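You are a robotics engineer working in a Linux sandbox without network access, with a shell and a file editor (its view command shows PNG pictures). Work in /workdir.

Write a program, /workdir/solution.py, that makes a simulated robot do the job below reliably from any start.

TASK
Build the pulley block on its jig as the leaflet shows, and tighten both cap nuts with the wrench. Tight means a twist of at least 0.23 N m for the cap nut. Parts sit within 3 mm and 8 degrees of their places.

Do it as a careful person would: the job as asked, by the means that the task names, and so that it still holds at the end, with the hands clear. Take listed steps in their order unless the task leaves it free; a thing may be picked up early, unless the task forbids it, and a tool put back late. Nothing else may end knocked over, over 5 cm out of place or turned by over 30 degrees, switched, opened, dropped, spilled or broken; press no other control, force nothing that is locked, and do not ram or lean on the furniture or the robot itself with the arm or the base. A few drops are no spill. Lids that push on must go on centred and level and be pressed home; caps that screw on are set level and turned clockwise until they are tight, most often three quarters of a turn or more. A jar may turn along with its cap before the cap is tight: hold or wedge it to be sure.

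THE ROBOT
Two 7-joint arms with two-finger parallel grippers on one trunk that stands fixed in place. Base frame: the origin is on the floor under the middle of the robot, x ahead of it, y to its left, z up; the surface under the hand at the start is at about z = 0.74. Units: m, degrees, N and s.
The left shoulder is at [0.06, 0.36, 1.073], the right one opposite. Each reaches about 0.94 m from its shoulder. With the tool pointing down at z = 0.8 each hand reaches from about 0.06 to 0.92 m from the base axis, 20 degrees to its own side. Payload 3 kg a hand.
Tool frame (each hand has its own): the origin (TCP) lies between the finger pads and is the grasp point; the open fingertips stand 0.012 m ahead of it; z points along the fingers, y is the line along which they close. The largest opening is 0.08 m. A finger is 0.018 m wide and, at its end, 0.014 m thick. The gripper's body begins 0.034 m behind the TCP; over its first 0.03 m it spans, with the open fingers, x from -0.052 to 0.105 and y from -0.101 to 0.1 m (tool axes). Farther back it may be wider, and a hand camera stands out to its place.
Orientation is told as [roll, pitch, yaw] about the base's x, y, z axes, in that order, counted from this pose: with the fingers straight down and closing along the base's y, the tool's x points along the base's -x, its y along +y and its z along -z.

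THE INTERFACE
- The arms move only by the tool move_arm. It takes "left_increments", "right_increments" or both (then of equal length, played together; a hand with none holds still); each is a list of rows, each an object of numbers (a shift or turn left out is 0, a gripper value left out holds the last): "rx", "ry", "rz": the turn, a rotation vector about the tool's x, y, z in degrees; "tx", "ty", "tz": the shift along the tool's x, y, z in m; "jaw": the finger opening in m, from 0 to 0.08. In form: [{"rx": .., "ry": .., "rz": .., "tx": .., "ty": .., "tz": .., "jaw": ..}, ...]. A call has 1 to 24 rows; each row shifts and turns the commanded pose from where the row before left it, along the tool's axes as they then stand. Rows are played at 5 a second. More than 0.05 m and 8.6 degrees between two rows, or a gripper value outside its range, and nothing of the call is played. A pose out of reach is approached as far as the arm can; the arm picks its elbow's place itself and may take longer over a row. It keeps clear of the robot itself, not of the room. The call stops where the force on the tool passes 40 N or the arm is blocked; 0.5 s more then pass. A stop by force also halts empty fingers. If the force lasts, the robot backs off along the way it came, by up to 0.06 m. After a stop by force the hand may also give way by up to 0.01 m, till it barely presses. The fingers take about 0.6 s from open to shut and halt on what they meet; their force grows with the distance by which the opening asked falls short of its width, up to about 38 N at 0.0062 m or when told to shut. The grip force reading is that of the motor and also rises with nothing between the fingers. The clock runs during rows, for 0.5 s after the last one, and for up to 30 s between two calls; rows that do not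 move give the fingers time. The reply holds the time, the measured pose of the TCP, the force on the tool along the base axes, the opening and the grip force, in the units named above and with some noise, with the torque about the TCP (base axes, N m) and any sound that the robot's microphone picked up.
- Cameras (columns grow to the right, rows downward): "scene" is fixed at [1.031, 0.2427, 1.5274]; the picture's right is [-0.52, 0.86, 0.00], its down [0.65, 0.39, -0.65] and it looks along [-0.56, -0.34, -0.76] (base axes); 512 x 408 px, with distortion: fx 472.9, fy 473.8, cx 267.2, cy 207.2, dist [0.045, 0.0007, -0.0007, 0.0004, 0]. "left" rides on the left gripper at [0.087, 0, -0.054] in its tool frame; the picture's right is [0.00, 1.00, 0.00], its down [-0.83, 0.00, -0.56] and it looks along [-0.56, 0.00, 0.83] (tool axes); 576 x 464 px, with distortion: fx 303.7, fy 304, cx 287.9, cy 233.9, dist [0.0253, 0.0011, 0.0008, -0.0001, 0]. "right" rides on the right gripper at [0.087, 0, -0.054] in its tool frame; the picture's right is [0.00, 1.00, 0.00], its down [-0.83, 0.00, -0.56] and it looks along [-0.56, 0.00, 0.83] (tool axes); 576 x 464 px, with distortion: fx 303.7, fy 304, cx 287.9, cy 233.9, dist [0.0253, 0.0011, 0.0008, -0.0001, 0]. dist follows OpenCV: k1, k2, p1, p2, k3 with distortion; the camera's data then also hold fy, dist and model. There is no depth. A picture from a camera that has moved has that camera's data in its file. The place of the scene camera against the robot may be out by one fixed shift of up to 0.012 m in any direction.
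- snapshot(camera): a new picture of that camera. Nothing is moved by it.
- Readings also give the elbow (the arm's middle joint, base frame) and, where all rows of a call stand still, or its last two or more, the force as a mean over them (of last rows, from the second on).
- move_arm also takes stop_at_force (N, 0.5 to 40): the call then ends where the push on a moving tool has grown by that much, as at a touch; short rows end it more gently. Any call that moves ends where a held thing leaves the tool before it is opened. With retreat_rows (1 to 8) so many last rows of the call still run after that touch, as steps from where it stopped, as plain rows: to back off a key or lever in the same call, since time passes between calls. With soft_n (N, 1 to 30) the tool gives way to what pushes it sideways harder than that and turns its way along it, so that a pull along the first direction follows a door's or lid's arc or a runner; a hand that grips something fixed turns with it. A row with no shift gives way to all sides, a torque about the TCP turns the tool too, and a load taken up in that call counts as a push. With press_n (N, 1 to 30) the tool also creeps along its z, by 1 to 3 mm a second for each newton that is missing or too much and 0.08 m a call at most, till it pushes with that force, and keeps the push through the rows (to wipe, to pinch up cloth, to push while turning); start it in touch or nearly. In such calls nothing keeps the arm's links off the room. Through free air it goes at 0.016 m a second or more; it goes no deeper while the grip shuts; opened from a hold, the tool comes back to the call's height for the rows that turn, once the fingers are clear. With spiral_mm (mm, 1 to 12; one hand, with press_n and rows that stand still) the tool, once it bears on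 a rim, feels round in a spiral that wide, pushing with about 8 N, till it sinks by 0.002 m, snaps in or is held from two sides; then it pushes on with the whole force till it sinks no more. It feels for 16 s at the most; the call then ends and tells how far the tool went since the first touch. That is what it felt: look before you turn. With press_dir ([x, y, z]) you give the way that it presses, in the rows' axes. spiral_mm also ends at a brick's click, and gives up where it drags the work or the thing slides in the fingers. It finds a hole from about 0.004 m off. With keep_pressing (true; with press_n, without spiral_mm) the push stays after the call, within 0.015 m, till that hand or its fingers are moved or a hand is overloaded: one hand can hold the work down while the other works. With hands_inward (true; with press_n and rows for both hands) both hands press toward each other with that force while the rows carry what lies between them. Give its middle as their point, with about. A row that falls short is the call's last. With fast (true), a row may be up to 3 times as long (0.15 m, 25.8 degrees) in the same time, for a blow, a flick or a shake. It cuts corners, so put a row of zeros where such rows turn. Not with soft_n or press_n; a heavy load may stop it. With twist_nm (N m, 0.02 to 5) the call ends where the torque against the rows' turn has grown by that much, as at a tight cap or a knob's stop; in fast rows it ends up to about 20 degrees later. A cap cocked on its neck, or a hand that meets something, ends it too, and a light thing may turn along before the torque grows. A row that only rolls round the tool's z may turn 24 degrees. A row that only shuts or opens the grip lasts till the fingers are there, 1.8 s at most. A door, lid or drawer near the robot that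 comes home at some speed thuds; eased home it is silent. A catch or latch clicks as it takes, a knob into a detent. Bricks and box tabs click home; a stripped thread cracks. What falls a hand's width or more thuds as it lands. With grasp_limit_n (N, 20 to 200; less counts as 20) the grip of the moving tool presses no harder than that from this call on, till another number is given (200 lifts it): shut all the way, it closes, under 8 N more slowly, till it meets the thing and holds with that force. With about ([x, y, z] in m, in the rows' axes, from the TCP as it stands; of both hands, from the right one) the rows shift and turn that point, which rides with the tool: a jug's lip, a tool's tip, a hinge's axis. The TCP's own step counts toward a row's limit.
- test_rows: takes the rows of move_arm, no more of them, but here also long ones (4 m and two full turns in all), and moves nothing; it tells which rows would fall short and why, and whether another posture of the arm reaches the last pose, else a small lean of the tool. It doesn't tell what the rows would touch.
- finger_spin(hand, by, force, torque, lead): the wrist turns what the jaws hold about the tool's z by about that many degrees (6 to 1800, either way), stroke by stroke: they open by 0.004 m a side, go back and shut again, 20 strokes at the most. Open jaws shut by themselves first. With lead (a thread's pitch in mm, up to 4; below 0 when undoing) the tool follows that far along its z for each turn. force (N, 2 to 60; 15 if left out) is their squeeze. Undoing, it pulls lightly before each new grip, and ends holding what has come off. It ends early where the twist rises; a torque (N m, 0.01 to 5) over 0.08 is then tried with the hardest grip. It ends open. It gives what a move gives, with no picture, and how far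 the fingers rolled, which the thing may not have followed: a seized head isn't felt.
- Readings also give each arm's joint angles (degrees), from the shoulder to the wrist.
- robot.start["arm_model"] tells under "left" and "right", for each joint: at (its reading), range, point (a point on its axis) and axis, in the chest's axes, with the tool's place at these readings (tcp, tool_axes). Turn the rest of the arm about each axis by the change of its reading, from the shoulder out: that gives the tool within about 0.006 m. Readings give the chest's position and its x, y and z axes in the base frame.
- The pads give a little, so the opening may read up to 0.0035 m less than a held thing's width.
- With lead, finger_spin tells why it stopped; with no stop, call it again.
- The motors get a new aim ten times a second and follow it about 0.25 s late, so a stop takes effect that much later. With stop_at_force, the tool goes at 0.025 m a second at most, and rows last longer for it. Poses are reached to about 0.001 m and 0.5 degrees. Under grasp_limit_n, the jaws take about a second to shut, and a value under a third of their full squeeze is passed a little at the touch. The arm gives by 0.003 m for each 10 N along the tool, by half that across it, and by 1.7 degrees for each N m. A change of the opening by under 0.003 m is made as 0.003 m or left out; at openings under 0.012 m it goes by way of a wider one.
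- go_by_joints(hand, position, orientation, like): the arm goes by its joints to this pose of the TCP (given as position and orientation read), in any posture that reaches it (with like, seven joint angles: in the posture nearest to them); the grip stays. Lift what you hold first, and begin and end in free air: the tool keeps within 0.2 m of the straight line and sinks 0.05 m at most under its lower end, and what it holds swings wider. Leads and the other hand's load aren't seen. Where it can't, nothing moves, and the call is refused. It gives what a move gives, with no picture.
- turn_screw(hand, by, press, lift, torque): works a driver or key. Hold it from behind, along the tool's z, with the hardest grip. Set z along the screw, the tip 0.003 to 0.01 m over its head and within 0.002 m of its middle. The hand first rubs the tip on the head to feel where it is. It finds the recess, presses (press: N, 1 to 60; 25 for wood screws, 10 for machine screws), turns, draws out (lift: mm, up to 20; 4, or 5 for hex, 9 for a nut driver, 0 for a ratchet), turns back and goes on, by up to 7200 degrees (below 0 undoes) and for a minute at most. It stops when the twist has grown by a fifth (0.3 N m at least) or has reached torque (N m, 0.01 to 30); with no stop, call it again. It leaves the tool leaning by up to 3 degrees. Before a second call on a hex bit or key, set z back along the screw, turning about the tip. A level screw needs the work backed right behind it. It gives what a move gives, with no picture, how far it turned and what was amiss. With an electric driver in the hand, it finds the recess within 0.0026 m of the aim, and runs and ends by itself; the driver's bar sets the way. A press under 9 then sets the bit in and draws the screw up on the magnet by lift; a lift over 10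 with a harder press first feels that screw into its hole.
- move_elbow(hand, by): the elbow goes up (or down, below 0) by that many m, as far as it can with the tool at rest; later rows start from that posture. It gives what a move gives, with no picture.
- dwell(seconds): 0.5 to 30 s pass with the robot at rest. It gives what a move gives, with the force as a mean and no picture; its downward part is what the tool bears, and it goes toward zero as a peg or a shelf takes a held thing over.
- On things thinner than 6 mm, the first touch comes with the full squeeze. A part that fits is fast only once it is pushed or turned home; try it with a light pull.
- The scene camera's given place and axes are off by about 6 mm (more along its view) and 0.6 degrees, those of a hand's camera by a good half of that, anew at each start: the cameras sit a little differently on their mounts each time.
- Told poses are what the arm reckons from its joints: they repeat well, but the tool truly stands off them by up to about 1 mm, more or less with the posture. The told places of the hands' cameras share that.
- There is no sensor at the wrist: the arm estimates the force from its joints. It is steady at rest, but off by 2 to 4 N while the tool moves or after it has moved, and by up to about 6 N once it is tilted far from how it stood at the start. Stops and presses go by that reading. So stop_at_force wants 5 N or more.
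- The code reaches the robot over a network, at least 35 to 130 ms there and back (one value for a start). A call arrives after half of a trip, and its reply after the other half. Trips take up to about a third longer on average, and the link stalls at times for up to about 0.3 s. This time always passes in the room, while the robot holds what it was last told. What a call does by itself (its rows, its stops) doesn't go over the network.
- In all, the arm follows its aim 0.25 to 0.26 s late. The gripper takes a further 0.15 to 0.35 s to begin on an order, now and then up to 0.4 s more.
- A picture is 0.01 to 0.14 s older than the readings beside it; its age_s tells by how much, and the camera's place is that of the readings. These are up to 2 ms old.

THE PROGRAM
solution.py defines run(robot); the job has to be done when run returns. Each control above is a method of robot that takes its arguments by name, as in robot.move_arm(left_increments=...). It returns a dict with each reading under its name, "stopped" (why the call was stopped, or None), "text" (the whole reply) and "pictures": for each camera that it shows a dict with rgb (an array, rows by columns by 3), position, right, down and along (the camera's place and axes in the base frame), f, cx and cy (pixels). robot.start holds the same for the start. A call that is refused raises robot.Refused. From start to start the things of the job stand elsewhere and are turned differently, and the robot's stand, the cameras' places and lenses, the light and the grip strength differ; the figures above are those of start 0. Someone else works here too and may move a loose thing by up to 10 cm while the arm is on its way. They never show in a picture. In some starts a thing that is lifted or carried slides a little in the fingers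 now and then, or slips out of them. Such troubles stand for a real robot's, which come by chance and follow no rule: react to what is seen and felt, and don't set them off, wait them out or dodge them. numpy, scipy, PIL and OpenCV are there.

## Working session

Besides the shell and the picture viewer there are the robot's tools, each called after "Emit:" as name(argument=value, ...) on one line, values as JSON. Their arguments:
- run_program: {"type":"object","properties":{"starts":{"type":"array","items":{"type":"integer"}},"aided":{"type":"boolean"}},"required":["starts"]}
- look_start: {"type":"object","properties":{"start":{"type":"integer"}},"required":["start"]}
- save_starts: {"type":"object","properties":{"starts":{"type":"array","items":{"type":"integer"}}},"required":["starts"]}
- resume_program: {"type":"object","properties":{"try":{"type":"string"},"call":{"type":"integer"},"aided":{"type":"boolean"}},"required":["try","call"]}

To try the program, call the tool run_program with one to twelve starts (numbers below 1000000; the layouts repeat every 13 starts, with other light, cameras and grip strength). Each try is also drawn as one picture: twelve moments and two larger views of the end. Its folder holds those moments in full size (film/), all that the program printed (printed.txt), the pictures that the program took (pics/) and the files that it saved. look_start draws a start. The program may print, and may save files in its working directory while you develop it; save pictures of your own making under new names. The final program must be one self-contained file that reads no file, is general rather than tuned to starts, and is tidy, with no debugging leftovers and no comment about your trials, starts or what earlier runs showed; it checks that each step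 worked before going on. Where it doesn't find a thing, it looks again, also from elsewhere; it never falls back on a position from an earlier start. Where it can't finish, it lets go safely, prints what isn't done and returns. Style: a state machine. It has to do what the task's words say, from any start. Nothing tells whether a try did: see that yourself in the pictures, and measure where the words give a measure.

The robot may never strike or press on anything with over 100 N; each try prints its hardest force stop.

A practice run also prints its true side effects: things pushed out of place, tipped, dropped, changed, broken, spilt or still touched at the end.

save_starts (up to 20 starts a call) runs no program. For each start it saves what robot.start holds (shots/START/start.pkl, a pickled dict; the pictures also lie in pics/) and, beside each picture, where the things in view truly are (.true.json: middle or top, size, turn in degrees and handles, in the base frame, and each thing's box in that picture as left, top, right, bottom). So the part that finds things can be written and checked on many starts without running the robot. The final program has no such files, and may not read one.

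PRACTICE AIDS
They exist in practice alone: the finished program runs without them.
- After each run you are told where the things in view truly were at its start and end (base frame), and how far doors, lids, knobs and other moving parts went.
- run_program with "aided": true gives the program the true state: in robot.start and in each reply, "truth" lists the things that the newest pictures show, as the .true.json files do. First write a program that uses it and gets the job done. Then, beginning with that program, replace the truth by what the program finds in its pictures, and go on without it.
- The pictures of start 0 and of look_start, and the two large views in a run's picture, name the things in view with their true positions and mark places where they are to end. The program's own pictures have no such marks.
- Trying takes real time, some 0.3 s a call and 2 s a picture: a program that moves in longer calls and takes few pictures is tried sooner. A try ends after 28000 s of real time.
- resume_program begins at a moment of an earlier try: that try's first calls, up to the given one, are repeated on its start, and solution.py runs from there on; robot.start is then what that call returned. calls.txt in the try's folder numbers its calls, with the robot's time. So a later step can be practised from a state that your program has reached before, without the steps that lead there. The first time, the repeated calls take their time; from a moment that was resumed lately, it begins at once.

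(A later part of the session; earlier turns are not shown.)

```bash
cd /workdir; cat src/e_arm.py src/f_bench.py src/g_plan.py
```

```text
# ---------------------------------------------------------------------------
# The arms
# ---------------------------------------------------------------------------

CAMERA_MOUNT = pose_of(np.array([[0, -0.82708, -0.56208], [1, 0, 0], [0, -0.56208, 0.82708]]),
                       (0.0875, 0, -0.054))
WIDE_OPEN = 0.08
TOUCH_N = 6.5
CRUISE = 55 * MM        # the least height at which anything is moved across the table
ROWS_PER_CALL = 24
LINK_RADIUS = 0.075
AROUND_LINK = unit(np.array([way for way in itertools.product((-1, 0, 1), (-1, 0, 1), (-1, 0))
                             if any(way)], float)) * LINK_RADIUS


class Hindered(Exception):
    """A move ended early: the hand met something, or lost what it held."""


def told_camera(picture):
    axes = np.column_stack([picture["right"], picture["down"], picture["along"]])
    return pose_of(Rotation.from_matrix(axes).as_matrix(), picture["position"])


def lean_and_yaw(tools):
    """Splits the turn of tool poses into a yaw and a lean (a level rotation vector) after it."""
    ahead = tools[:, :3, 2]
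    lean = unit(np.cross(-UP, ahead)) * np.degrees(np.arccos(np.clip(-ahead[:, 2:], -1, 1)))
    back = Rotation.from_rotvec(-lean, degrees=True).apply(-tools[:, :3, 0])
    return lean, np.degrees(np.arctan2(back[:, 1], back[:, 0]))


def paced(poses, pace=0.035):
    """Poses, one a row, that follow a path, speeding up and slowing down softly."""
    steps = np.array([step_between(*pair) for pair in zip(poses, poses[1:])])
    efforts = np.maximum(np.linalg.norm(steps[:, :3], axis=1) / pace,
                         np.linalg.norm(steps[:, 3:], axis=1) / 8) + 1e-9
    ends = np.cumsum(efforts)
    for count in itertools.count(1):
        speeds = np.minimum(np.minimum(np.arange(count) + 1, count - np.arange(count)) / 4, 1)
        if speeds.sum() >= ends[-1]:
            break
    marks = np.cumsum(speeds) / speeds.sum() * ends[-1]
    index = np.minimum(np.searchsorted(ends, marks), len(steps) - 1)
    shares = 1 - (ends[index] - marks) / efforts[index]
    return [nudged(poses[k], steps[k] * share) for k, share in zip(index, shares)]


class Chain:
    """An arm's joints, for telling which poses it reaches with its elbow up."""

    def __init__(self, model, chest):
        self.at, self.range = np.array(model["at"]), np.array(model["range"])
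        self.points = apply(chest, model["point"])
        self.axes = unit(np.array(model["axis"]) @ chest[:3, :3].T)
        self.tool = chest @ pose_of(np.array(model["tool_axes"]).T, model["tcp"])
        self.mirror = np.sign(self.axes[0, 2])

    def forward(self, angles):
        """The tool's poses, and a point and the axis of every joint."""
        poses, points, axes = np.tile(EYE, (len(angles), 1, 1)), [], []
        for point, axis, change in zip(self.points, self.axes, (angles - self.at).T):
            points.append(poses[:, :3, :3] @ point + poses[:, :3, 3])
            axes.append(poses[:, :3, :3] @ axis)
            joint = steps_as_poses(np.c_[np.zeros((len(angles), 3)), np.outer(change, axis)])
            joint[:, :3, 3] = point - joint[:, :3, :3] @ point
            poses = poses @ joint
        return poses @ self.tool, np.stack(points, 1), np.stack(axes, 1)

    def bearing(self, tools):
        way = tools[:, :2, 3] - self.points[0, :2]
        return np.degrees(np.arctan2(way[:, 1], way[:, 0]))

    def stretch(self, places):
        return np.linalg.norm(places - self.points[0, :2], axis=-1)

    def wrist_roll(self, tools):
        """About where the last joint stands at these poses."""
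        middle = self.range[6].mean()
        return middle + wrap(self.mirror * (self.bearing(tools) - lean_and_yaw(tools)[1]) - middle)

    def solve(self, tools):
        """For each pose: how awkward it is (inf out of reach), and the elbow and the wrist."""
        angles = np.tile([0.0, 25, 0, 110, 0, 45, 0], (len(tools), 1))
        angles[:, 0], angles[:, 6] = self.mirror * self.bearing(tools), self.wrist_roll(tools)
        guess, free = angles[:, 6].copy(), [0, 1, 3, 4, 5, 6]
        for _ in range(12):
            poses, points, axes = self.forward(angles)
            turns = Rotation.from_matrix(tools[:, :3, :3] @ poses[:, :3, :3].transpose(0, 2, 1))
            miss = np.c_[tools[:, :3, 3] - poses[:, :3, 3], 0.2 * turns.as_rotvec()]
            slopes = np.dstack([np.cross(axes, poses[:, None, :3, 3] - points), 0.2 * axes])[:, free]
            step = np.linalg.solve(slopes @ slopes.transpose(0, 2, 1) + 2e-4 * np.eye(6),
                                   slopes @ miss[..., None])[..., 0]
            angles[:, free] += np.degrees(step / np.maximum(1, 2 * abs(step).max(1))[:, None])
            angles[:, 3] = np.maximum(angles[:, 3], self.range[3, 0])
        room = np.minimum(angles - self.range[:, 0], self.range[:, 1] - angles).min(1)
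        room = np.minimum(room, np.minimum(guess - self.range[6, 0], self.range[6, 1] - guess))
        cost = (np.maximum(35 - room, 0) / 20) ** 2
        cost[(room < 10) | (np.linalg.norm(miss, axis=1) > MM)] = np.inf
        return cost, points[:, 3], points[:, 5]


class Arm:
    """One arm with its hand and camera."""

    def __init__(self, robot, side, readings):
        self.robot, self.side, self.readings = robot, side, readings
        chest = pose_of(np.array(readings["chest axes"]).T, readings["chest position"])
        self.chain = Chain(readings["arm_model"][side], chest)
        self.home = shift(0.27, 0.5 if side == "left" else -0.5, 1.15) @ DOWN
        self.mount = CAMERA_MOUNT
        self.jig = None     # the jig's pose as this arm reckons it

    def read(self, name):
        return self.readings[f"{self.side}_{name}"]

    @property
    def tool(self):
        axes = Rotation.from_euler("xyz", self.read("orientation"), degrees=True).as_matrix()
        return pose_of(axes, self.read("position")) @ DOWN

    @property
    def opening(self):
        return self.read("width")

    def call(self, control, **arguments):
        """Uses a control of the robot and returns why it stopped, if it did."""
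        self.readings.update(getattr(self.robot, control)(**arguments))
        return self.readings["stopped"]

    def play(self, rows, **options):
        """Plays rows of any number. False if they were stopped on the way."""
        return not any(self.call("move_arm", **{f"{self.side}_increments": rows[k:k + ROWS_PER_CALL]},
                                 **options) for k in range(0, len(rows), ROWS_PER_CALL))

    def follow(self, poses, jaw=None, jaw_row=0, **options):
        """Takes the tool through these poses, one a row. False if it was stopped on the way."""
        steps = [step_between(first, second) for first, second in zip([self.tool, *poses], poses)]
        rows = [dict(zip(("tx", "ty", "tz", "rx", "ry", "rz"), map(float, step))) for step in steps]
        if jaw is not None:
            rows[jaw_row]["jaw"] = float(min(jaw, WIDE_OPEN))
        return self.play(rows + [{}, {}], **options)

    def slide(self, goal, pace=8 * MM, **options):
        """A short, straight move. False if it was stopped on the way."""
        step = step_between(self.tool, goal)
        count = int(max(np.linalg.norm(step[:3]) / pace, np.linalg.norm(step[3:]) / 3)) + 1
        return self.follow([nudged(self.tool, step * k / count) for k in range(1, count + 1)],
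                           **options)

    def rise(self, by, **options):
        return self.slide(shift(z=by) @ self.tool, **options)

    def feel(self, height, pace=2.5 * MM):
        """Lowers the tool to a height, or until it touches. Returns how far above that it ended."""
        self.rise(height - self.tool[2, 3], pace=pace, stop_at_force=TOUCH_N)
        return self.tool[2, 3] - height

    def is_at(self, goal, within, angle):
        miss = step_between(self.tool, goal)
        return np.linalg.norm(miss[:3]) < within and np.linalg.norm(miss[3:]) < angle

    def settle(self, goal):
        """Goes to a pose near by, and makes up for the friction in the joints."""
        for _ in range(4):
            if self.is_at(goal, 0.3 * MM, 0.4) or not self.slide(goal):
                break
        if not self.is_at(goal, 1.5 * MM, 1.5):
            raise Hindered("the hand does not come to rest at its goal")

    def route(self, goal):
        """Closely spaced poses on the direct way to the goal, within the wrist's range."""
        ends = np.array([self.tool, goal])
        leans, yaws = lean_and_yaw(ends)
        rolls = np.array([self.read("joint angles")[6], self.chain.wrist_roll(ends)[1]])
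        likely = self.chain.bearing(ends) - self.chain.mirror * rolls
        yaws = likely + wrap(yaws - likely)
        count = int(max(apart(*ends) / (8 * MM), abs(yaws[1] - yaws[0]) / 3,
                        np.linalg.norm(leans[1] - leans[0]) / 3)) + 2
        turns = np.zeros((count, 6))
        turns[:, 5] = np.linspace(*yaws, count)
        moves = np.c_[np.linspace(*ends[:, :3, 3], count), np.linspace(*leans, count)]
        return steps_as_poses(moves) @ steps_as_poses(turns) @ DOWN

    def travel(self, goal, relief, load=np.zeros((0, 3)), jaw=None):
        """Goes up, across and down to the goal, keeping the hand and its load over everything."""
        poses = self.route(goal)
        points = np.vstack([hand_points(self.opening, self.opening if jaw is None else jaw), load])
        lowest = apply(poses, points)[..., 2].min(1)
        needed = np.maximum(relief.lift(poses, points, roomy=True) + 8 * MM,
                            TABLE + CRUISE - lowest)
        count = np.arange(len(poses))
        ahead = np.maximum(abs(count - count[:, None]) - 2, 0) * 6 * MM
        poses[:, 2, 3] += np.maximum((needed - ahead).max(1), 0)
        rising, across, sinking = map(paced, ([self.tool, poses[0]], poses, [poses[-1], goal]))
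        if not self.follow(rising + across + sinking, jaw, len(rising)):
            raise Hindered(self.readings["stopped"])
        self.raise_elbow()
        if not self.is_at(goal, 6 * MM, 4):
            raise Hindered("the hand fell short of its goal")

    def raise_elbow(self):
        """Brings the elbow back up where it has wandered to one side."""
        cost, elbow, _ = self.chain.solve(self.tool[None])
        if np.isfinite(cost[0]) and elbow[0, 2] - self.read("elbow")[2] > 0.03:
            self.call("move_elbow", hand=self.side, by=float(elbow[0, 2] - self.read("elbow")[2]))

    def set_jaw(self, opening):
        self.play([{"jaw": float(min(opening, WIDE_OPEN))}, {}, {}, {}])

    def look(self):
        picture = self.robot.snapshot(camera=self.side)["pictures"][self.side]
        axes = told_camera(picture)[:3, :3] @ CAMERA_MOUNT[:3, :3].T
        tool = pose_of(Rotation.from_matrix(axes).as_matrix(), self.read("position"))
        return View(picture, tool @ self.mount, tool, self.opening)


# ---------------------------------------------------------------------------
# What stands where
# ---------------------------------------------------------------------------

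class Relief:
    """The heights of everything on the table, for keeping the hands clear of it."""

    def __init__(self, ground, bodies):
        ground = ground.repeat(round(MOSAIC_CELL / MM), 0).repeat(round(MOSAIC_CELL / MM), 1)
        heights = np.zeros_like(ground)
        solids = [apply(pose, corners) for shape, pose in bodies for corners in shape.corners]
        for points in sorted(solids, key=lambda points: points[:, 2].max()):
            outline = cv2.convexHull(np.rint((points[:, :2] - AREA[0]) / MM).astype(np.int32))
            cv2.fillConvexPoly(heights, outline, float(points[:, 2].max() - TABLE))
        heights = np.maximum(heights, ground)
        self.tight, self.roomy = (
            TABLE + cv2.dilate(heights + (heights > 0) * np.float32(over), round_kernel(across))
            for over, across in ((1 * MM, 3), (6 * MM, 15)))

    def under(self, points, roomy=False):
        """How far each point lies under the top of what stands there."""
        return value_at(self.roomy if roomy else self.tight, points, MM) - points[..., 2]

    def lift(self, tools, points, roomy=False):
        """How far each pose has to be raised so that all these points of the hand are clear."""
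        return np.concatenate([
            self.under(apply(some, np.float32(points)), roomy).max(1)
            for some in np.array_split(np.float32(tools), len(tools) // 200 + 1)]).astype(float)


class Bench:
    """What is known of the table: the jig, the parts, and the heights of all else."""

    def __init__(self, jig, leaflet):
        self.jig, self.leaflet = jig, leaflet
        self.ground = leaflet_heights(leaflet, 30 * MM)
        self.top = self.rails = np.zeros_like(self.ground)
        self.loose, self.mounted = [], []

    def move_jig(self, jig):
        for part in self.mounted:
            part.pose = jig @ inverse(self.jig) @ part.pose
        self.jig = jig

    def with_mounted(self, parts):
        """The bench as it will be once these parts are on the jig."""
        later = copy.copy(self)
        later.mounted = self.mounted + parts
        return later

    def assembly(self, without=None):
        return [(JIG, self.jig)] + [part.body for part in self.mounted if part is not without]

    def bodies(self, without=None):
        return self.assembly(without) + [part.body for part in self.loose if part is not without]

    def relief(self, without=None):
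        return Relief(self.ground, self.bodies(without))

    def update(self, views, kinds, allowed):
        """Maps the table anew from these views, looking for one loose part of each kind listed."""
        mosaic = Mosaic(views, self.assembly())
        leaflet = find_leaflet(mosaic, self.jig)
        self.leaflet = self.leaflet if leaflet is None else leaflet
        self.top = find_table(mosaic, self.jig)
        in_front = in_frame(self.leaflet, mosaic.GRID)[1] < 0
        self.loose = find_parts(mosaic, kinds, self.top & in_front & allowed)
        slope = leaflet_heights(self.leaflet, 2 * MM, mosaic)
        unseen = sum(weight for _, weight in mosaic.layout(0.0)) == 0
        self.ground = np.maximum(slope, strange_heights(
            mosaic, self.top & (leaflet_heights(self.leaflet, 6 * MM, mosaic) == 0),
            unseen & (in_frame(self.jig, mosaic.GRID)[1] > 0.1) & (slope == 0)))
        self.rails = mosaic.map("light wood", RAIL_HEIGHT)
        self.top &= ~unseen

    def free_spots(self, kind, arms):
        """For spots of bare wood, the handiest first: the poses in which a part can lie there."""
        bare = (self.top & (cv2.blur(self.rails, (3, 3)) < 0.3)
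                & (self.relief().tight[::2, ::2] < TABLE + MM))
        room = cv2.distanceTransform(np.uint8(bare), cv2.DIST_L2, 5) * MOSAIC_CELL
        spots = Mosaic.GRID[::10, ::10][room[::10, ::10] > 0.025]
        stretch = np.max([arm.chain.stretch(spots) for arm in arms], axis=0)
        cost = (np.linalg.norm(spots - self.jig[:2, 3], axis=1) + 2 * np.maximum(stretch - 0.72, 0)
                - 3 * np.minimum(value_at(room, spots), 0.05))
        lying = np.array([turn(z=yaw) @ shift(*-Part(kind, rest).middle[:2]) @ rest
                          for rest in kind.rests for yaw in ALL_ROUND])
        for spot in spots[np.argsort(cost)]:
            poses = shift(*spot, TABLE) @ lying
            poses = poses[value_at(room, apply(poses, kind.shape.hull)).min(1) > 0.016]
            if len(poses):
                yield poses


# ---------------------------------------------------------------------------
# Planning: where to look from, how to take a part, and how to set it down
# ---------------------------------------------------------------------------

BITE = 5 * MM           # how far ahead of the TCP the pads take hold
PLAY = 9 * MM           # by how much the fingers open wider than what they take
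PITCHES = np.arange(-45, 46, 7.5)
ROLLS = 0, -7, 7, -14, 14, -21, 21


@dataclass(eq=False)
class Target:
    """Where a part is to go."""
    poses: np.ndarray           # any of these will do
    leeway: float = 10 * MM     # how far above its pose the part may be let go
    firm: bool = False          # whether it takes a firm grip
    swing: tuple = (0,)         # the yaws through which the part has to pass there
    load: np.ndarray = None     # the points of the part that have to stay clear of things


@dataclass(eq=False)
class Pick:
    arm: Arm
    tool: np.ndarray
    grip: Grip
    firm: bool
    cost: float


def awkwardness(arm, tools, relief, headroom=0.0):
    """How hard the arm finds each pose: inf if it is out of reach or a link would hit something."""
    cost, elbows, wrists = arm.chain.solve(tools)
    if headroom:
        cost = np.maximum(cost, arm.chain.solve(shift(z=headroom) @ tools)[0])
    spine = np.stack([wrists + share * (elbows - wrists) for share in (0, 0.2, 0.4, 0.7)], 1)
    links = (spine[:, :, None] + AROUND_LINK).reshape(len(tools), -1, 3)
    return np.where(relief.under(links, roomy=True).max(1) > 0, np.inf, cost)


def viewpoint(arm, target, distance, relief, yaw, pitch):
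    """The pose from which an arm best sees a point, and its cost.

    The wishes are a distance, a yaw from the arm's bearing, and a pitch that steepens the view.
    """
    options = np.array(list(itertools.product(range(-75, 181, 15), range(-30, 31, 15), (1, 1.3, 1.7))))
    bearing = arm.chain.bearing(shift(*target)[None])[0]
    tools = np.array([turn(z=bearing + arm.chain.mirror * a) @ DOWN @ turn(y=b) for a, b, _ in options])
    aims = apply(CAMERA_MOUNT, np.outer(options[:, 2] * distance, turn(x=5)[:3, 2]))
    tools[:, :3, 3] = target - np.einsum("nij,nj->ni", tools[:, :3, :3], aims)
    cost = awkwardness(arm, tools, relief) + abs(options - [yaw, pitch, 1]) @ [1 / 40, 1 / 20, 4]
    cost[relief.lift(tools, hand_points(WIDE_OPEN), roomy=True) > -12 * MM] = np.inf
    return tools[np.argmin(cost)], cost.min()


def camera_gap(arm, kind, hold):
    """How near a held part comes to the hand's camera, which shows nothing that is too near."""
    return np.linalg.norm(kind.shape.hull - (hold @ arm.mount)[:3, 3], axis=1).min()


def picks(arms, part, bench, firm):
    """The ways in which the arms can take a part, the best first."""
    relief, others = bench.relief(), bench.relief(without=part)
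    found = []
    for grip in part.kind.grips:
        frame = part.pose @ grip.frame
        slant = abs(90 - tilt_of(frame @ turn(x=90)))
        if slant > 20 or (firm and not grip.firm):
            continue
        leans = np.array(list(itertools.product(ROLLS[:1] if firm or part.kind.period == 0 else ROLLS,
                                                PITCHES)))
        upright = shift(*frame[:3, 3]) @ turn(z=heading(frame[:, 1]) - 90) @ DOWN
        tools = np.array([upright @ turn(x=roll) @ turn(y=pitch) @ shift(z=-BITE)
                          for roll, pitch in leans])
        points = hand_points(grip.width + PLAY)
        lifts = relief.lift(tools, points)
        tools[:, 2, 3] += np.clip(lifts + 1.5 * MM, 0, np.maximum(lifts, 5.5 * MM))
        tips = apply(tools, hand_points(grip.width + PLAY, grip.width)[len(HAND_BULK):])
        on_rails = value_at(bench.rails, tips) * (tips[..., 2] < TABLE + RAIL_HEIGHT + MM)
        costs = (grip.cost + slant / 5 + abs(leans) @ [1 / 7, 1 / 20] + 0.05 * on_rails.sum(1)
                 + (others.lift(tools, points, roomy=True) > 2 * MM))
        found += [(tool, grip, grip.firm and roll == 0, cost) for tool, (roll, _), cost, lift
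                  in zip(tools, leans, costs, lifts) if lift < 6 * MM]
    if not found:
        return []
    tools = np.array([entry[0] for entry in found])
    ways = [Pick(arm, tool, grip, is_firm, cost + extra) for arm in arms
            for (tool, grip, is_firm, cost), extra in zip(found, awkwardness(arm, tools, relief, 0.08))
            if np.isfinite(extra) and camera_gap(arm, part.kind, inverse(part.pose) @ tool) > 0.032]
    return sorted(ways, key=lambda way: way.cost)


def placings(arm, hold, width, target, relief):
    """The ways to set a held part down, the best first: cost, the part's pose, how far above it.

    `hold` is the tool's pose in the part's frame.
    """
    leans = 180 - tilt_of(target.poses @ hold)
    poses, costs = target.poses[leans < 62], leans[leans < 62] / 20
    if not len(poses):
        return []
    points = hand_points(width, width + PLAY)
    if target.load is not None:
        points = np.vstack([points, apply(inverse(hold), target.load)])
    lifts = np.zeros(len(poses))
    for yaw in target.swing:
        tools = poses @ turn(z=yaw) @ hold
        lifts = np.maximum(lifts, relief.lift(tools, points))
        tools[:, 2, 3] += lifts
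        costs += (awkwardness(arm, tools, relief, 0.07)
                  + (relief.lift(tools, HAND_BULK, roomy=True) > 0)) / len(target.swing)
    costs += np.where(lifts <= target.leeway, lifts / 0.02, np.inf)
    return [(costs[k], poses[k], lifts[k]) for k in np.argsort(costs) if np.isfinite(costs[k])]


def direct_pick(ways, part, target, relief):
    """Of these ways to take a part, the best after which it can go straight to its target."""
    best, least = None, np.inf
    for way in ways:
        if way.cost >= least:
            break
        if way.firm or not target.firm:
            ends = placings(way.arm, inverse(part.pose) @ way.tool, way.grip.width, target, relief)
            if ends and way.cost + ends[0][0] < least:
                best, least = way, way.cost + ends[0][0]
    return best


def stopover(arm, arms, part, hold, width, target, bench):
    """A pose on the table for a held part, from which a new grip takes it to its target. Or None."""
    relief = bench.relief(without=part)
    ends = (end for poses in itertools.islice(bench.free_spots(part.kind, arms), 60)
            for end in placings(arm, hold, width, Target(poses), relief)[:6:2])
    for _, pose, _ in itertools.islice(ends, 12):
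        moved = Part(part.kind, pose)
        if direct_pick(picks(arms, moved, bench, target.firm), moved, target, relief):
            return pose
    return None
```

```bash
cd /workdir; sed -n 1,270p src/h_job.py
```

```text
# ---------------------------------------------------------------------------
# The job, as a state machine
# ---------------------------------------------------------------------------

class State(Enum):
    PREPARE = auto()    # find the jig, and how the cameras sit on the hands
    SURVEY = auto()     # map the table and find the parts
    CHOOSE = auto()     # decide which part comes next
    PLAN = auto()       # decide how to take it
    INSPECT = auto()    # look at it closely
    PICK = auto()
    CARRY = auto()      # decide where it can go with the grip as it is
    STAGE = auto()      # lay it on bare wood, to take it anew
    MOUNT = auto()      # put it on its stud
    CHECK = auto()      # see that it sits there
    SPIN = auto()       # run a nut down with the fingers
    FIT = auto()        # put the wrench on a nut
    TIGHTEN = auto()
    LIFT_OFF = auto()   # take the wrench off the nut
    PUT_BACK = auto()   # lay the wrench where it was
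    RECOVER = auto()    # get clear after a move that was hindered
    FINISH = auto()


@dataclass(frozen=True)
class Step:
    text: str
    kind: Kind
    state: State        # what is done once the part is in the hand
    stud: int = 0       # -1: the stud for the sheaves, 1: the one for the hook, 0: both
    height: float = 0   # of the part's underside above the table


STEPS = (
    Step("the sleeve on its stud", sleeve, State.MOUNT, -1, 23.5 * MM),
    Step("the first sheave on the sleeve", sheave, State.MOUNT, -1, 23.5 * MM),
    Step("the disc on the sleeve", disc, State.MOUNT, -1, 40.5 * MM),
    Step("the second sheave on the sleeve", sheave, State.MOUNT, -1, 43.5 * MM),
    Step("the first collar on its stud", collar, State.MOUNT, 1, 23.5 * MM),
    Step("the hook on its stud", hook, State.MOUNT, 1, 35.5 * MM),
    Step("the second collar on its stud", collar, State.MOUNT, 1, 48.5 * MM),
    Step("the cheek plate on both studs", plate, State.MOUNT, 0, 61 * MM),
    Step("a cap nut over the sheaves", nut, State.MOUNT, -1, 64.5 * MM),
    Step("a cap nut over the hook", nut, State.MOUNT, 1, 64.5 * MM),
    Step("tightening the nut over the hook", wrench, State.FIT, 1, 72.5 * MM),
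    Step("tightening the nut over the sheaves", wrench, State.FIT, -1, 72.5 * MM),
    Step("the wrench back in its place", wrench, State.PUT_BACK))

THREAD = 9 * MM         # a nut that is not yet screwed on stands this much over its seat
SLEEVE_GUIDES = 52 * MM     # a part that is let go below this height slides down to its seat
TORQUE = 0.7            # N m: well over what is asked, as the reading is coarse
SWING = 48              # degrees: the longest stroke of the wrench
MOST_TRIES = {State.CHOOSE: 40, State.PLAN: 40, State.CARRY: 40, State.FIT: 24, State.LIFT_OFF: 20,
              State.INSPECT: 14, State.TIGHTEN: 10}     # within one step; 8 for the other states
SURVEY_SPOTS = [(x, -0.02) for x in (0.3, 0.12, -0.06, -0.24)] + [(x, -0.19) for x in (-0.24, -0.06, 0.12, 0.3)]


def rocking(start, end, reach, angle, rows=20):
    """Small poses that go from one height to another, swaying to all sides and turning to and fro.

    The wrench's ring has hardly any play: moved straight, it catches on a nut and jams there.
    """
    return [shift(z=height) @ turn(z=30 * (row // 2)) @ shift(reach * (-1) ** row)
            @ turn(z=angle * np.sin(0.9 * row) - 30 * (row // 2))
            for row, height in enumerate(np.linspace(start, end, rows))] + [shift(z=end)]


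class Job:
    def __init__(self, robot):
        self.robot = robot
        readings = dict(robot.start)
        self.arms = [Arm(robot, side, readings) for side in ("left", "right")]
        self.arm = self.bench = None    # the arm that is at work; the other one waits at home
        self.steps, self.tries = list(STEPS), Counter()
        self.part = self.way = None     # the part that is dealt with, and how it is taken
        self.hold = None                # the tool's pose in that part's frame, while it is held
        self.inspected = self.clearing = self.tight = False
        self.surveys = 0
        self.dismissed, self.failed = [], []    # false sightings, and picks that did not work
        self.nuts, self.wrench_home = {}, None

    def run(self, state=State.PREPARE):
        while state is not State.FINISH:
            self.tries[state] += 1
            if self.tries[state] > MOST_TRIES.get(state, 8):
                break
            try:
                state = getattr(self, state.name.lower())()
            except (Hindered, self.robot.Refused) as trouble:
                print(f"{self.steps[0].text}: {trouble}")
                state = State.RECOVER
        self.finish()

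    # -- helpers --------------------------------------------------------------

    def use(self, arm):
        if self.arm not in (None, arm):
            self.arm.travel(self.arm.home, self.bench.relief())
        self.arm = arm
        if arm.jig is not None:
            self.bench.move_jig(arm.jig)

    def travel(self, goal, jaw=None):
        load = (np.zeros((0, 3)) if self.hold is None
                else apply(inverse(self.hold), self.part.kind.shape.hull))
        self.arm.travel(goal, self.bench.relief(), load, jaw)

    def look_at(self, point, distance, yaw, pitch, arms=None, jaw=WIDE_OPEN):
        """A view of a point from whichever of the arms gets it best; None if none gets one."""
        relief = self.bench.relief()
        options = [(*viewpoint(arm, point, distance, relief, yaw, pitch), arm) for arm in arms or self.arms]
        tool, cost, arm = min(options, key=lambda entry: entry[1] + 2 * (entry[2] is not self.arm))
        if not np.isfinite(cost):
            return None
        self.use(arm)
        self.travel(tool, jaw)
        return arm.look()

    def seat(self, step):
        return self.bench.jig @ shift(step.stud * STUD_SPAN, 0, step.height)

    def target(self, step):
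        if step.state is State.PUT_BACK:
            return Target(self.wrench_home[None], 3 * MM)
        if step.state is State.FIT:
            ring = shift(*self.seat(step)[:3, 3]) @ turn(z=heading(self.nuts[step.stud].pose[:, 0]))
            return Target(ring @ wrench.twins, 0.5 * MM, True, (0, -SWING / 2, -SWING),
                          WRENCH.hull[WRENCH.hull[:, 0] > 0.025])
        if step.kind is nut:
            return Target(shift(z=THREAD) @ self.seat(step) @ nut.twins, MM, True)
        return Target(self.seat(step) @ step.kind.twins, max(SLEEVE_GUIDES - step.height, 4 * MM), True)

    def last_step(self, kind):
        """The last of the steps that mount this kind, and the bench as it will be before it."""
        index = max(k for k, step in enumerate(self.steps) if step.kind is kind)
        return self.steps[index], self.bench.with_mounted(
            [Part(step.kind, self.seat(step)) for step in self.steps[:index]])

    def is_hemmed_in(self, part):
        """Whether the block, as it grows, would make a part hard to take."""
        if part.kind is wrench or apart(part.pose, self.bench.jig) > 0.16:
            return False
        now, later = (min((way.cost for way in picks(self.arms, part, bench, False)), default=np.inf)
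                      for bench in (self.bench, self.last_step(part.kind)[1]))
        return later > now + 1.5

    def is_holding(self):
        return -4 * MM < self.arm.opening - self.way.grip.width < 2.5 * MM

    def see_hold(self, screens=(), view=None):
        """Finds how the part lies in the fingers. Returns how far it has moved in them."""
        kind, before = self.part.kind, self.hold
        if not self.is_holding():
            raise Hindered(f"the {kind.name} has left the fingers")
        hold, share = find_in_hand(view or self.arm.look(), kind, before, screens)
        if share < 0.25:
            self.way.firm = False
            return np.inf
        self.hold = hold
        return np.linalg.norm(apply(inverse(hold), kind.shape.hull)
                              - apply(inverse(before), kind.shape.hull), axis=1).max()

    def placings(self, target):
        return placings(self.arm, self.hold, self.way.grip.width, target, self.bench.relief())

    def let_go(self):
        self.part.pose = self.arm.tool @ inverse(self.hold)
        self.hold = None
        self.arm.set_jaw(self.way.grip.width + PLAY)
        self.arm.rise(25 * MM)

    def lay_down(self, pose):
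        self.travel(shift(z=15 * MM) @ pose @ self.hold)
        self.see_hold()
        self.arm.settle(shift(z=15 * MM) @ pose @ self.hold)
        self.arm.feel((pose @ self.hold)[2, 3] - 1.5 * MM)
        self.let_go()
        self.part.pose, self.inspected = pose, False
        self.bench.loose.append(self.part)

    def step_done(self):
        self.steps.pop(0)
        self.tries.clear()
        self.failed.clear()
        return State.CHOOSE

    # -- states ---------------------------------------------------------------

    def prepare(self):
        for arm in self.arms:
            raised = shift(z=arm.home[2, 3] - arm.tool[2, 3]) @ arm.tool
            arm.follow(paced([arm.tool, raised]))
            arm.follow(paced(arm.route(arm.home)))
        self.arm = None
        picture = self.robot.snapshot(camera="scene")["pictures"]["scene"]
        views = [View(picture, told_camera(picture))]
        jig = find_jig(views)
        if jig is None:
            for arm in self.arms:
                arm.follow(paced(arm.route(shift(0.25, -0.6 * arm.home[1, 3]) @ arm.home @ turn(y=-20))))
                views.append(arm.look())
                arm.follow(paced(arm.route(arm.home)))
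            jig = find_jig(views[1:])
        if jig is None:
            return State.PREPARE
        leaflet = find_leaflet(Mosaic(views, [(JIG, jig)]), jig)
        self.bench = Bench(jig, jig @ shift(y=0.1) if leaflet is None else leaflet)
        for arm in self.arms:
            views = [self.look_at(apply(self.bench.jig, 0.03 * UP), 0.19, yaw, 0, [arm], jaw)
                     for yaw, jaw in ((-45, 0.08), (5, 0.055), (55, 0.035), (105, 0.08))]
            if all(views):
                mount, jig, share = calibrate(views, self.bench.jig)
                if share > 0.6:
                    arm.mount, arm.jig = mount, jig
                    self.use(arm)
        if all(arm.jig is not None for arm in self.arms):
            return State.SURVEY
        if self.tries[State.PREPARE] < 3:
            return State.PREPARE
        self.arms = [arm for arm in self.arms if arm.jig is not None]
        return State.SURVEY if self.arms else State.FINISH

    def survey(self):
        yaw, offset = ((10, 0), (80, 0.06), (-45, -0.06))[self.surveys % 3]
        self.surveys += 1
        views = [self.look_at(apply(self.bench.jig, [x + offset, y, 0]), 0.27, yaw, 15)
                 for x, y in SURVEY_SPOTS]
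        allowed = np.min([arm.chain.stretch(Mosaic.GRID) for arm in self.arms], axis=0) < 0.97
        for place in self.dismissed:
            allowed &= np.linalg.norm(Mosaic.GRID - place[:2], axis=-1) > 0.012
        kinds = [step.kind for step in self.steps if step.state is State.MOUNT] + [wrench]
        self.bench.update(list(filter(None, views)), kinds, allowed)
        return State.CHOOSE

    def choose(self):
        if not self.steps:
            return State.FINISH
        if self.hold is not None:
            return State.CARRY
        parts = sorted((part for part in self.bench.loose if part.kind is self.steps[0].kind),
                       key=lambda part: apart(part.pose, self.bench.jig))
        if not parts:
            return State.SURVEY
        hemmed_in = [part for part in self.bench.loose
                     if self.steps[0] is STEPS[0] and self.tries[State.PICK] < 4 and self.is_hemmed_in(part)]
        self.part, self.clearing, self.inspected = (hemmed_in + parts)[0], bool(hemmed_in), False
        return State.PLAN

    def plan(self):
        part = self.part
        step, bench = self.last_step(part.kind) if self.clearing else (self.steps[0], self.bench)
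        target = self.target(step)

        def ranked(firm):
            ways = picks(self.arms, part, self.bench, firm)
            for way in ways:
                way.cost += 0.7 * (way.arm is not self.arm) + 3 * sum(
                    np.linalg.norm(step_between(way.tool, tool) / np.repeat([8 * MM, 20], 3)) < 1
                    for tool in self.failed)
            return sorted(ways, key=lambda way: way.cost)

        self.way = None if self.clearing else direct_pick(ranked(target.firm), part, target,
                                                          bench.relief(without=part))
        self.way = self.way or next(
            (way for way in ranked(False)[:8] if stopover(
                way.arm, self.arms, part, inverse(part.pose) @ way.tool, way.grip.width, target, bench)
             is not None), None)
        if not self.inspected:
```

```bash
cd /workdir; sed -n 270,520p src/h_job.py; cat dev/hook.py dev/res.py dev/mk.sh dev/sv.py
```

```text
        if not self.inspected:
            return State.INSPECT
        return State.PICK if self.way else State.SURVEY

    def inspect(self):
        part, kind = self.part, self.part.kind
        arms = [self.way.arm] if self.way else self.arms
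        views = list(filter(None, (self.look_at(part.middle, 0.14 + 0.6 * kind.reach, yaw, 10, arms)
                                   for yaw in (-60, 30, 120))))
        near = np.linalg.norm(Mosaic.GRID - part.middle[:2], axis=-1) < 0.045
        found = sightings(Mosaic(views, self.bench.bodies(without=part)), kind, near, 1) if views else []
        if not found:
            self.dismissed.append(part.middle)
            return State.SURVEY
        part.pose, self.inspected = found[0].pose, True
        return State.PLAN

    def pick(self):
        part, kind, way = self.part, self.part.kind, self.way
        self.use(way.arm)
        arm, opening = way.arm, way.grip.width + PLAY
        top = apply(part.pose, kind.shape.hull)[:, 2].max()
        hover = max(top + 12 * MM - apply(way.tool, hand_points(opening))[:, 2].min(), 0)
        self.travel(shift(z=hover) @ way.tool, opening)
        pose, share = refine([arm.look()], kind, part.pose, self.bench.bodies(without=part), 3 * MM, 3)
        if share < 0.75 * kind.share:
            self.inspected = False
            return State.INSPECT
        arm.settle(shift(z=hover) @ way.tool)
        if arm.feel(way.tool[2, 3] - 0.5 * MM, 4 * MM) > 5 * MM:
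            self.failed.append(way.tool)
            raise Hindered(f"the hand met something on its way down to the {kind.name}")
        arm.set_jaw(0)
        hold = inverse(part.pose) @ arm.tool
        offset = apply(inverse(arm.tool), (part.pose @ way.grip.frame)[:3, 3])[1]
        if not self.is_holding() or not arm.rise(12 * MM, pace=4 * MM, stop_at_force=15):
            self.failed.append(way.tool)
            raise Hindered(f"the {kind.name} did not come up")
        self.hold = hold @ shift(y=offset)
        self.bench.loose.remove(part)
        if kind is wrench and self.wrench_home is None:
            self.wrench_home = part.pose
        self.see_hold()
        return State.CARRY

    def carry(self):
        target = self.target(self.steps[0])
        slipped = np.linalg.norm(step_between(self.way.tool, self.part.pose @ self.hold)[3:])
        firm = self.way.firm and slipped < 14 and camera_gap(self.arm, self.part.kind, self.hold) > 0.026
        if self.clearing or (target.firm and not firm) or not self.placings(target):
            return State.STAGE
        return self.steps[0].state

    def stage(self):
        step, bench = self.last_step(self.part.kind) if self.clearing else (self.steps[0], self.bench)
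        pose = stopover(self.arm, self.arms, self.part, self.hold, self.way.grip.width,
                        self.target(step), bench)
        if pose is None:
            return State.FINISH
        self.lay_down(pose)
        return State.CHOOSE if self.clearing else State.PLAN

    def mount(self):
        arm = self.arm
        _, seat, lift = self.placings(self.target(self.steps[0]))[0]
        over = shift(z=TABLE + STUD_TOP + 5 * MM - seat[2, 3]) @ seat
        self.travel(over @ self.hold)
        if self.see_hold() > 3 * MM:
            return State.CARRY
        arm.settle(over @ self.hold)
        height = (seat @ self.hold)[2, 3] + lift
        if arm.feel(height) > 3 * MM:
            arm.play([{}] * 3, press_n=8, spiral_mm=3, press_dir=list(-arm.tool[2, :3]))
            arm.feel(height)
        if arm.tool[2, 3] - height > 3 * MM or self.see_hold(self.bench.assembly()) > 3 * MM:
            arm.rise((over @ self.hold)[2, 3] - arm.tool[2, 3] + 5 * MM)
            return State.CARRY
        self.let_go()
        self.part.pose = seat
        self.bench.mounted.append(self.part)
        return State.CHECK

    def see_on_stud(self, seat):
        """Looks at the part that was mounted last. False if it doesn't show on its stud."""
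        part, views = self.part, []
        for yaw in (0, 110, -70):
            views += filter(None, [self.look_at(apply(seat, part.kind.centre), 0.14 + 0.5 * part.kind.reach,
                                                yaw, 0)])
            if len(views) >= 2:
                pose, share = find_on_stud(views, part.kind, seat, self.bench.assembly(without=part))
                if share > 0.6 * part.kind.share:
                    part.pose = pose
                    return True
        return False

    def check(self):
        part, seat = self.part, self.part.pose
        seen = self.see_on_stud(seat)
        miss = step_between(seat, part.pose)
        if seen and abs(miss[2]) < 3 * MM and (part.kind is not hook or abs(miss[5]) < 4):
            return State.SPIN if part.kind is nut else self.step_done()
        self.bench.mounted.remove(part)
        self.bench.loose.append(part)
        self.inspected = True
        return State.PLAN if seen else State.SURVEY

    def spin(self):
        part, seat = self.part, self.seat(self.steps[0])
        tools = shift(*seat[:2, 3], part.pose[2, 3] + 14.5 * MM) @ twins(15) @ DOWN
        relief = self.bench.relief()
        costs = np.array([awkwardness(arm, tools, relief, 0.04) + (arm is not self.arm)
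                          + abs(arm.chain.wrist_roll(tools) + 45) / 200 for arm in self.arms])
        which, yaw = np.unravel_index(costs.argmin(), costs.shape)
        self.use(self.arms[which])
        arm, tool = self.arm, tools[yaw]
        tool[:2, 3] = self.seat(self.steps[0])[:2, 3]
        self.travel(shift(z=25 * MM) @ tool, 0.03)
        arm.settle(shift(z=25 * MM) @ tool)
        arm.feel(tool[2, 3])
        stops = 0
        for _ in range(9):
            stopped = arm.call("finger_spin", hand=arm.side, by=1200, force=15, torque=0.07, lead=1.5)
            stops = stops + 1 if stopped and arm.readings["fingers rolled"] < 45 else 0
            if stops == 2:
                break
        arm.rise(30 * MM)
        seat = self.seat(self.steps[0])
        if not self.see_on_stud(seat):
            self.bench.mounted.remove(part)
            return State.SURVEY
        if part.pose[2, 3] - seat[2, 3] > 2.5 * MM:
            return State.SPIN
        part.pose = shift(*seat[:3, 3]) @ turn(z=heading(part.pose[:, 0]))
        self.nuts[self.steps[0].stud] = part
        return self.step_done()

    def ring_height(self):
        """How far the wrench's ring is seen above its place on the nut; inf if it is not over it."""
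        seen = np.isfinite(self.see_hold(self.bench.assembly()))
        miss = (self.arm.tool @ inverse(self.hold) - self.seat(self.steps[0]))[:3, 3]
        return miss[2] if seen and np.linalg.norm(miss[:2]) < 2 * MM else np.inf

    def fit(self):
        arm, step = self.arm, self.steps[0]
        part, ring = self.nuts[step.stud], self.placings(self.target(step))[0][1]
        self.travel(shift(z=22 * MM) @ ring @ self.hold)
        view = arm.look()
        if self.see_hold(view=view) > 3 * MM:
            return State.CARRY
        pose = find_through_ring(view, part.pose, view.tool @ inverse(self.hold))
        miss = wrap(heading(pose[:, 0]) - heading(ring[:, 0]), 60)
        part.pose = part.pose @ turn(z=wrap(heading(pose[:, 0]) - heading(part.pose[:, 0])))
        if abs(miss) > 6:
            return State.CARRY
        ring = shift(*pose[:2, 3], ring[2, 3]) @ turn(z=heading(ring[:, 0]) + miss)
        arm.settle(shift(z=15 * MM) @ ring @ self.hold)
        for start, end, reach, deep_enough in ((12.8, 8.8, 0.9, 12), (8, 0.5, 0.3, 4)):
            arm.follow([ring @ sway @ self.hold for sway in rocking(start * MM, end * MM, reach * MM, 2)])
            if self.ring_height() > deep_enough * MM:
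                return State.LIFT_OFF
        return State.TIGHTEN

    def tighten(self):
        arm, part = self.arm, self.nuts[self.steps[0].stud]
        axis = shift(*(arm.tool @ inverse(self.hold))[:3, 3])

        def twist():
            lever = arm.tool[:3, 3] - axis[:3, 3]
            return arm.read("ft_torque")[2] + np.cross(lever, arm.read("wrist_force"))[2]

        def swing(angle):
            return arm.slide(axis @ turn(z=angle) @ inverse(axis) @ arm.tool)

        start, first, twists = heading(arm.tool[:, 1]), twist(), [0.0]
        while min(twists[-2:]) < TORQUE and wrap(start - heading(arm.tool[:, 1])) < SWING and swing(-3):
            twists.append(twist() - first)
        self.tight = min(twists[-2:]) >= TORQUE and self.ring_height() < 5 * MM
        part.pose = part.pose @ turn(z=wrap(heading(arm.tool[:, 1]) - start))
        swing(2 + 2 * np.clip(twists[-1], 0, 1.5))
        return State.LIFT_OFF

    def lift_off(self):
        arm, hold = self.arm, self.hold
        for _ in range(5):
            pose = arm.tool @ inverse(self.hold)
            ring = shift(*pose[:3, 3]) @ turn(z=heading(pose[:, 0]))
            arm.follow([ring @ sway @ hold for sway in rocking(0, 7.5 * MM, 0.5 * MM, 1.5)])
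            if self.ring_height() > 14 * MM:
                break
        arm.rise(12 * MM, pace=4 * MM)
        self.see_hold()
        tight, self.tight = self.tight, False
        return self.step_done() if tight else State.CARRY

    def put_back(self):
        part = self.part
        self.lay_down(self.wrench_home)
        views = list(filter(None, (self.look_at(part.middle, 0.2, yaw, 10) for yaw in (0, 90))))
        pose, share = refine(views, wrench, part.pose, self.bench.bodies(without=part), 8 * MM, 5)
        return self.step_done() if share > 0.75 * wrench.share else State.SURVEY

    def recover(self):
        if self.arm is None:
            return State.PREPARE
        if self.hold is not None and self.is_holding():
            self.arm.rise(20 * MM)
            return State.CARRY
        self.hold = None
        self.arm.set_jaw(self.arm.opening + PLAY)
        self.arm.rise(40 * MM)
        return State.SURVEY if self.surveys else State.PREPARE

    def set_aside(self):
        """Lays what is still held on bare wood, and opens the hand in any case."""
        for poses in itertools.islice(self.bench.free_spots(self.part.kind, self.arms), 60):
            for _, pose, _ in self.placings(Target(poses)):
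                return self.lay_down(pose)
        self.let_go()

    def go_home(self):
        if self.hold is not None:
            self.let_go()
        self.travel(self.arm.home)

    def finish(self):
        for action, is_due in ((self.set_aside, self.hold is not None), (self.go_home, self.arm)):
            try:
                if is_due:
                    action()
            except (Hindered, self.robot.Refused) as trouble:
                print(f"While leaving off: {trouble}")
        for step in self.steps:
            print(f"Not done: {step.text}")
        if not self.steps:
            print("The pulley block is built and both nuts are tight.")


def run(robot):
    Job(robot).run()


# ---- dev hook ----
import pickle as _pk, time as _tm, traceback as _tb
_log = open('log.txt', 'w'); _jlog = open('joints.txt', 'w'); _n = [0]; _tag = ['']; _calls = [0]; _job = [None]; _truth = [None]; _t = [0]
def LOG(*a):
    with np.printoptions(precision=2, suppress=True, linewidth=200):
        print(*[round(float(x), 2) if isinstance(x, (float, np.floating)) else x for x in a], file=_log, flush=True)
def P6(T):
    return None if T is None else '(%.1f %.1f %.1f y%.1f t%.1f)' % (*(T[:3, 3] * 1000 - [0, 0, 740]), heading(T[:, 0]), tilt_of(T))
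def D6(a, b): return step_between(a, b) * [1e3, 1e3, 1e3, 1, 1, 1]
_View_init = View.__init__
def _vinit(self, picture, camera, tool=None, opening=None):
    _View_init(self, picture, camera, tool, opening); self.n = _n[0]
    p = {k: v for k, v in picture.items() if k != 'rgb'}
    p['png'] = cv2.imencode('.png', np.asarray(picture['rgb']))[1]
    j = _job[0]
    _pk.dump(dict(pic=p, camera=camera, tool=tool, opening=opening, tag=_tag[0], truth=_truth[0], hold=j.hold, part=j.part and (j.part.kind.name, j.part.pose),
                  jig=j.bench and j.bench.jig, mounted=j.bench and [(q.kind.name, q.pose) for q in j.bench.mounted], loose=j.bench and [(q.kind.name, q.pose) for q in j.bench.loose]), open('v%03d.pkl' % _n[0], 'wb')); _n[0] += 1
View.__init__ = _vinit
class _Robot:
    def __init__(s, r): s._r = r
    def __getattr__(s, k):
        f = getattr(s._r, k)
        if k in ('start', 'Refused'): return f
        def g(**kw):
            r = f(**kw); _calls[0] += 1; _t[0] = r.get('time_s', _t[0])
            if k == 'snapshot': _truth[0] = r.get('truth')
            else: print(_calls[0], k, *[r.get(h + x) for h in ('left', 'right') for x in ('_position', '_orientation', '_joint angles', '_elbow')], file=_jlog, flush=True)
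            odd = [l for l in r['text'].split('\n') if l and not l.startswith(('left_', 'right_', 'chest', 'time_s', 'hardest press', 'stops so', 'left joints', 'right joints', 'picture'))]
            if odd and k != 'snapshot': LOG('      !', _calls[0], k, {a: b for a, b in kw.items() if 'incr' not in a}, ' | '.join(odd)[:330])
            return r
        return g
def _true(kind, p):
    c = [t for t in _truth[0] or [] if kind.name.split()[-1] in t['name']]
    if not c: return ''
    t = min(c, key=lambda t: np.linalg.norm(np.array(t['centre']) - p))
    return 'true%s y%s t%s' % (np.round((np.array(t['centre']) - p) * 1e3).astype(int).tolist(), t.get('yaw'), t.get('tilt'))
def _wrap(name, say):
    f = globals()[name]
    def g(*a, **k):
        r = f(*a, **k); say(r, *a, **k); return r
    globals()[name] = g
_wrap('calibrate', lambda r, v, j: LOG('   cal', D6(CAMERA_MOUNT, r[0]), P6(r[1]), r[2]))
_wrap('find_in_hand', lambda r, v, kind, hold, *a: LOG('   hand v%d' % v.n, D6(EYE, inverse(r[0]) @ hold @ EYE)[3:], 'mid', (apply(inverse(r[0]), kind.centre) - apply(inverse(hold), kind.centre)) * 1e3, 'sh', r[1], 'w', v.opening * 1e3, _true(kind, apply(v.tool @ inverse(r[0]), kind.centre))))
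_wrap('find_on_stud', lambda r, v, kind, seat, *a: LOG('   stud v%d' % v[-1].n, D6(seat, r[0]), 'sh', r[1], _true(kind, apply(r[0], kind.centre))))
_wrap('sightings', lambda r, m, kind, *a: _tag[0] == 'inspect' and LOG('   seen v%d' % m.views[-1].n, [(P6(p.pose), _true(kind, p.middle)) for p in r]))
_wrap('refine', lambda r, v, kind, pose, *a: _tag[0] in ('pick', 'put_back') and LOG('   refine v%d' % v[-1].n, (r[0][:3, 3] - pose[:3, 3]) * 1e3, D6(pose, r[0])[3:], 'sh', r[1], _true(kind, apply(r[0], kind.centre))))
_wrap('find_through_ring', lambda r, v, pose, w: LOG('   through v%d' % v.n, D6(pose, r), P6(r), _true(nut, apply(r, nut.centre))))
_rh = Job.ring_height
def _r(self):
    r = _rh(self); LOG('   ring', r * 1e3, P6(self.arm.tool @ inverse(self.hold)), np.array(self.arm.read('wrist_force')), np.array(self.arm.read('ft_torque')), _true(nut, self.seat(self.steps[0])[:3, 3])); return r
Job.ring_height = _r
_feel = Arm.feel
def _f(self, *a):
    r = _feel(self, *a); LOG('   feel short', r * 1e3, P6(self.tool), np.array(self.read('wrist_force'))); return r
Arm.feel = _f
def _state(name):
    f = getattr(Job, name)
    def g(self):
        _tag[0] = name; _job[0] = self; t = _tm.process_time()
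        if name not in ('choose', 'plan', 'carry'): LOG(name.upper(), self.part.kind.name if self.part else '', 'call', _calls[0], 't%d' % _t[0], 'v%d' % _n[0])
        if name == 'choose' and self.bench and self.hold is None and self.steps:
            b = self.bench
            _pk.dump(dict(jig=b.jig, leaflet=b.leaflet, top=b.top, ground=b.ground, light=b.rails, parts=[(p.kind.name, p.pose) for p in b.loose], mounted=[(p.kind.name, p.pose) for p in b.mounted],
                          arms=[(a.side, a.mount, a.jig) for a in self.arms], arm=self.arm.side, steps=len(self.steps), nuts={k: b.mounted.index(v) for k, v in self.nuts.items()}, home=self.wrench_home), open('c%04d.pkl' % _calls[0], 'wb'))
        try: r = f(self)
        except Exception as e:
            LOG('   EXC', repr(e), '' if isinstance(e, Hindered) else _tb.format_exc()); raise
        if name == 'plan' and self.inspected: LOG('   plan', self.way and (self.way.arm.side, P6(self.way.tool), round(self.way.cost, 1), self.way.firm), 'clearing' * self.clearing)
        if name == 'survey': LOG('   loose', [(p.kind.name[-4:], *np.round(p.middle[:2] * 1e3).astype(int).tolist()) for p in self.bench.loose])
        if _tm.process_time() - t > 25: LOG('   cpu', _tm.process_time() - t, 'MB', __import__('resource').getrusage(0).ru_maxrss // 1024)
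        return r
    setattr(Job, name, g)
for _s in State: _state(_s.name.lower())
def run(robot):
    Job(_Robot(robot)).run()


import glob as _glob
_KN = {k.name: k for k in KINDS}
def restore(robot, run, c, v=None):
    """A Job as it was at the CHOOSE at call c; with v, holding what view v holds."""
    d = _glob.glob('/workdir/runs/%s*' % run)[0]; s = _pk.load(open(d + '/c%04d.pkl' % c, 'rb'))
    st = robot.start
    if 'arm_model' not in st: st['arm_model'] = _pk.load(open('/workdir/shots/0/start.pkl', 'rb'))['arm_model']
    j = Job(_Robot(robot)); _job[0] = j
    b = j.bench = Bench(s['jig'], s['leaflet']); b.top, b.ground, b.rails = s['top'], s['ground'], s['light']
    b.loose = [Part(_KN[n], p) for n, p in s['parts']]; b.mounted = [Part(_KN[n], p) for n, p in s['mounted']]
    for a, (side, mount, jig) in zip(j.arms, s['arms']):
        a.mount, a.jig = mount, jig
        if side == s['arm']: j.arm = a
    j.steps = list(STEPS[len(STEPS) - s['steps']:]); j.nuts = {k: b.mounted[i] for k, i in s['nuts'].items()}; j.wrench_home = s['home']; j.surveys = 1
    if v is not None:
        w = _pk.load(open(d + '/v%03d.pkl' % v, 'rb')); kind = _KN[w['part'][0]]
        j.arm = min(j.arms, key=lambda a: -np.linalg.norm(a.tool[:3, 3] - a.home[:3, 3])); b.move_jig(j.arm.jig)
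        j.part = min((p for p in b.loose if p.kind is kind), key=lambda p: apart(p.pose, w['part'][1])); b.loose.remove(j.part); j.part.pose = w['part'][1]
        j.hold = w['hold']; j.way = Pick(j.arm, j.part.pose @ j.hold, kind.grips[0], True, 0)
        if kind is wrench and j.wrench_home is None: j.wrench_home = j.part.pose
    return j
#!/bin/bash
cd /workdir; cat src/[a-z]_*.py dev/hook.py $1 > solution.py; python -m py_compile solution.py
exec(open('/workdir/dev/lib.py').read())
KN={k.name:k for k in KINDS}
def lv(run,n):
    f=glob.glob('/workdir/runs/%s*/v%03d.pkl'%(run,n))[0]; v=load_v(f); v.d=pickle.load(open(f,'rb')); return v
if __name__=='__main__':
    run=sys.argv[1]; ims=[]
    for n in sys.argv[2:]:
        v=lv(run,int(n)); im=v.rgb.astype(np.uint8)[::-1,::-1].copy(); cv2.putText(im,n+' '+v.tag,(5,20),0,0.6,(0,255,0),2); ims.append(im)
    sheet(ims,W=576*min(3,len(ims)))
```

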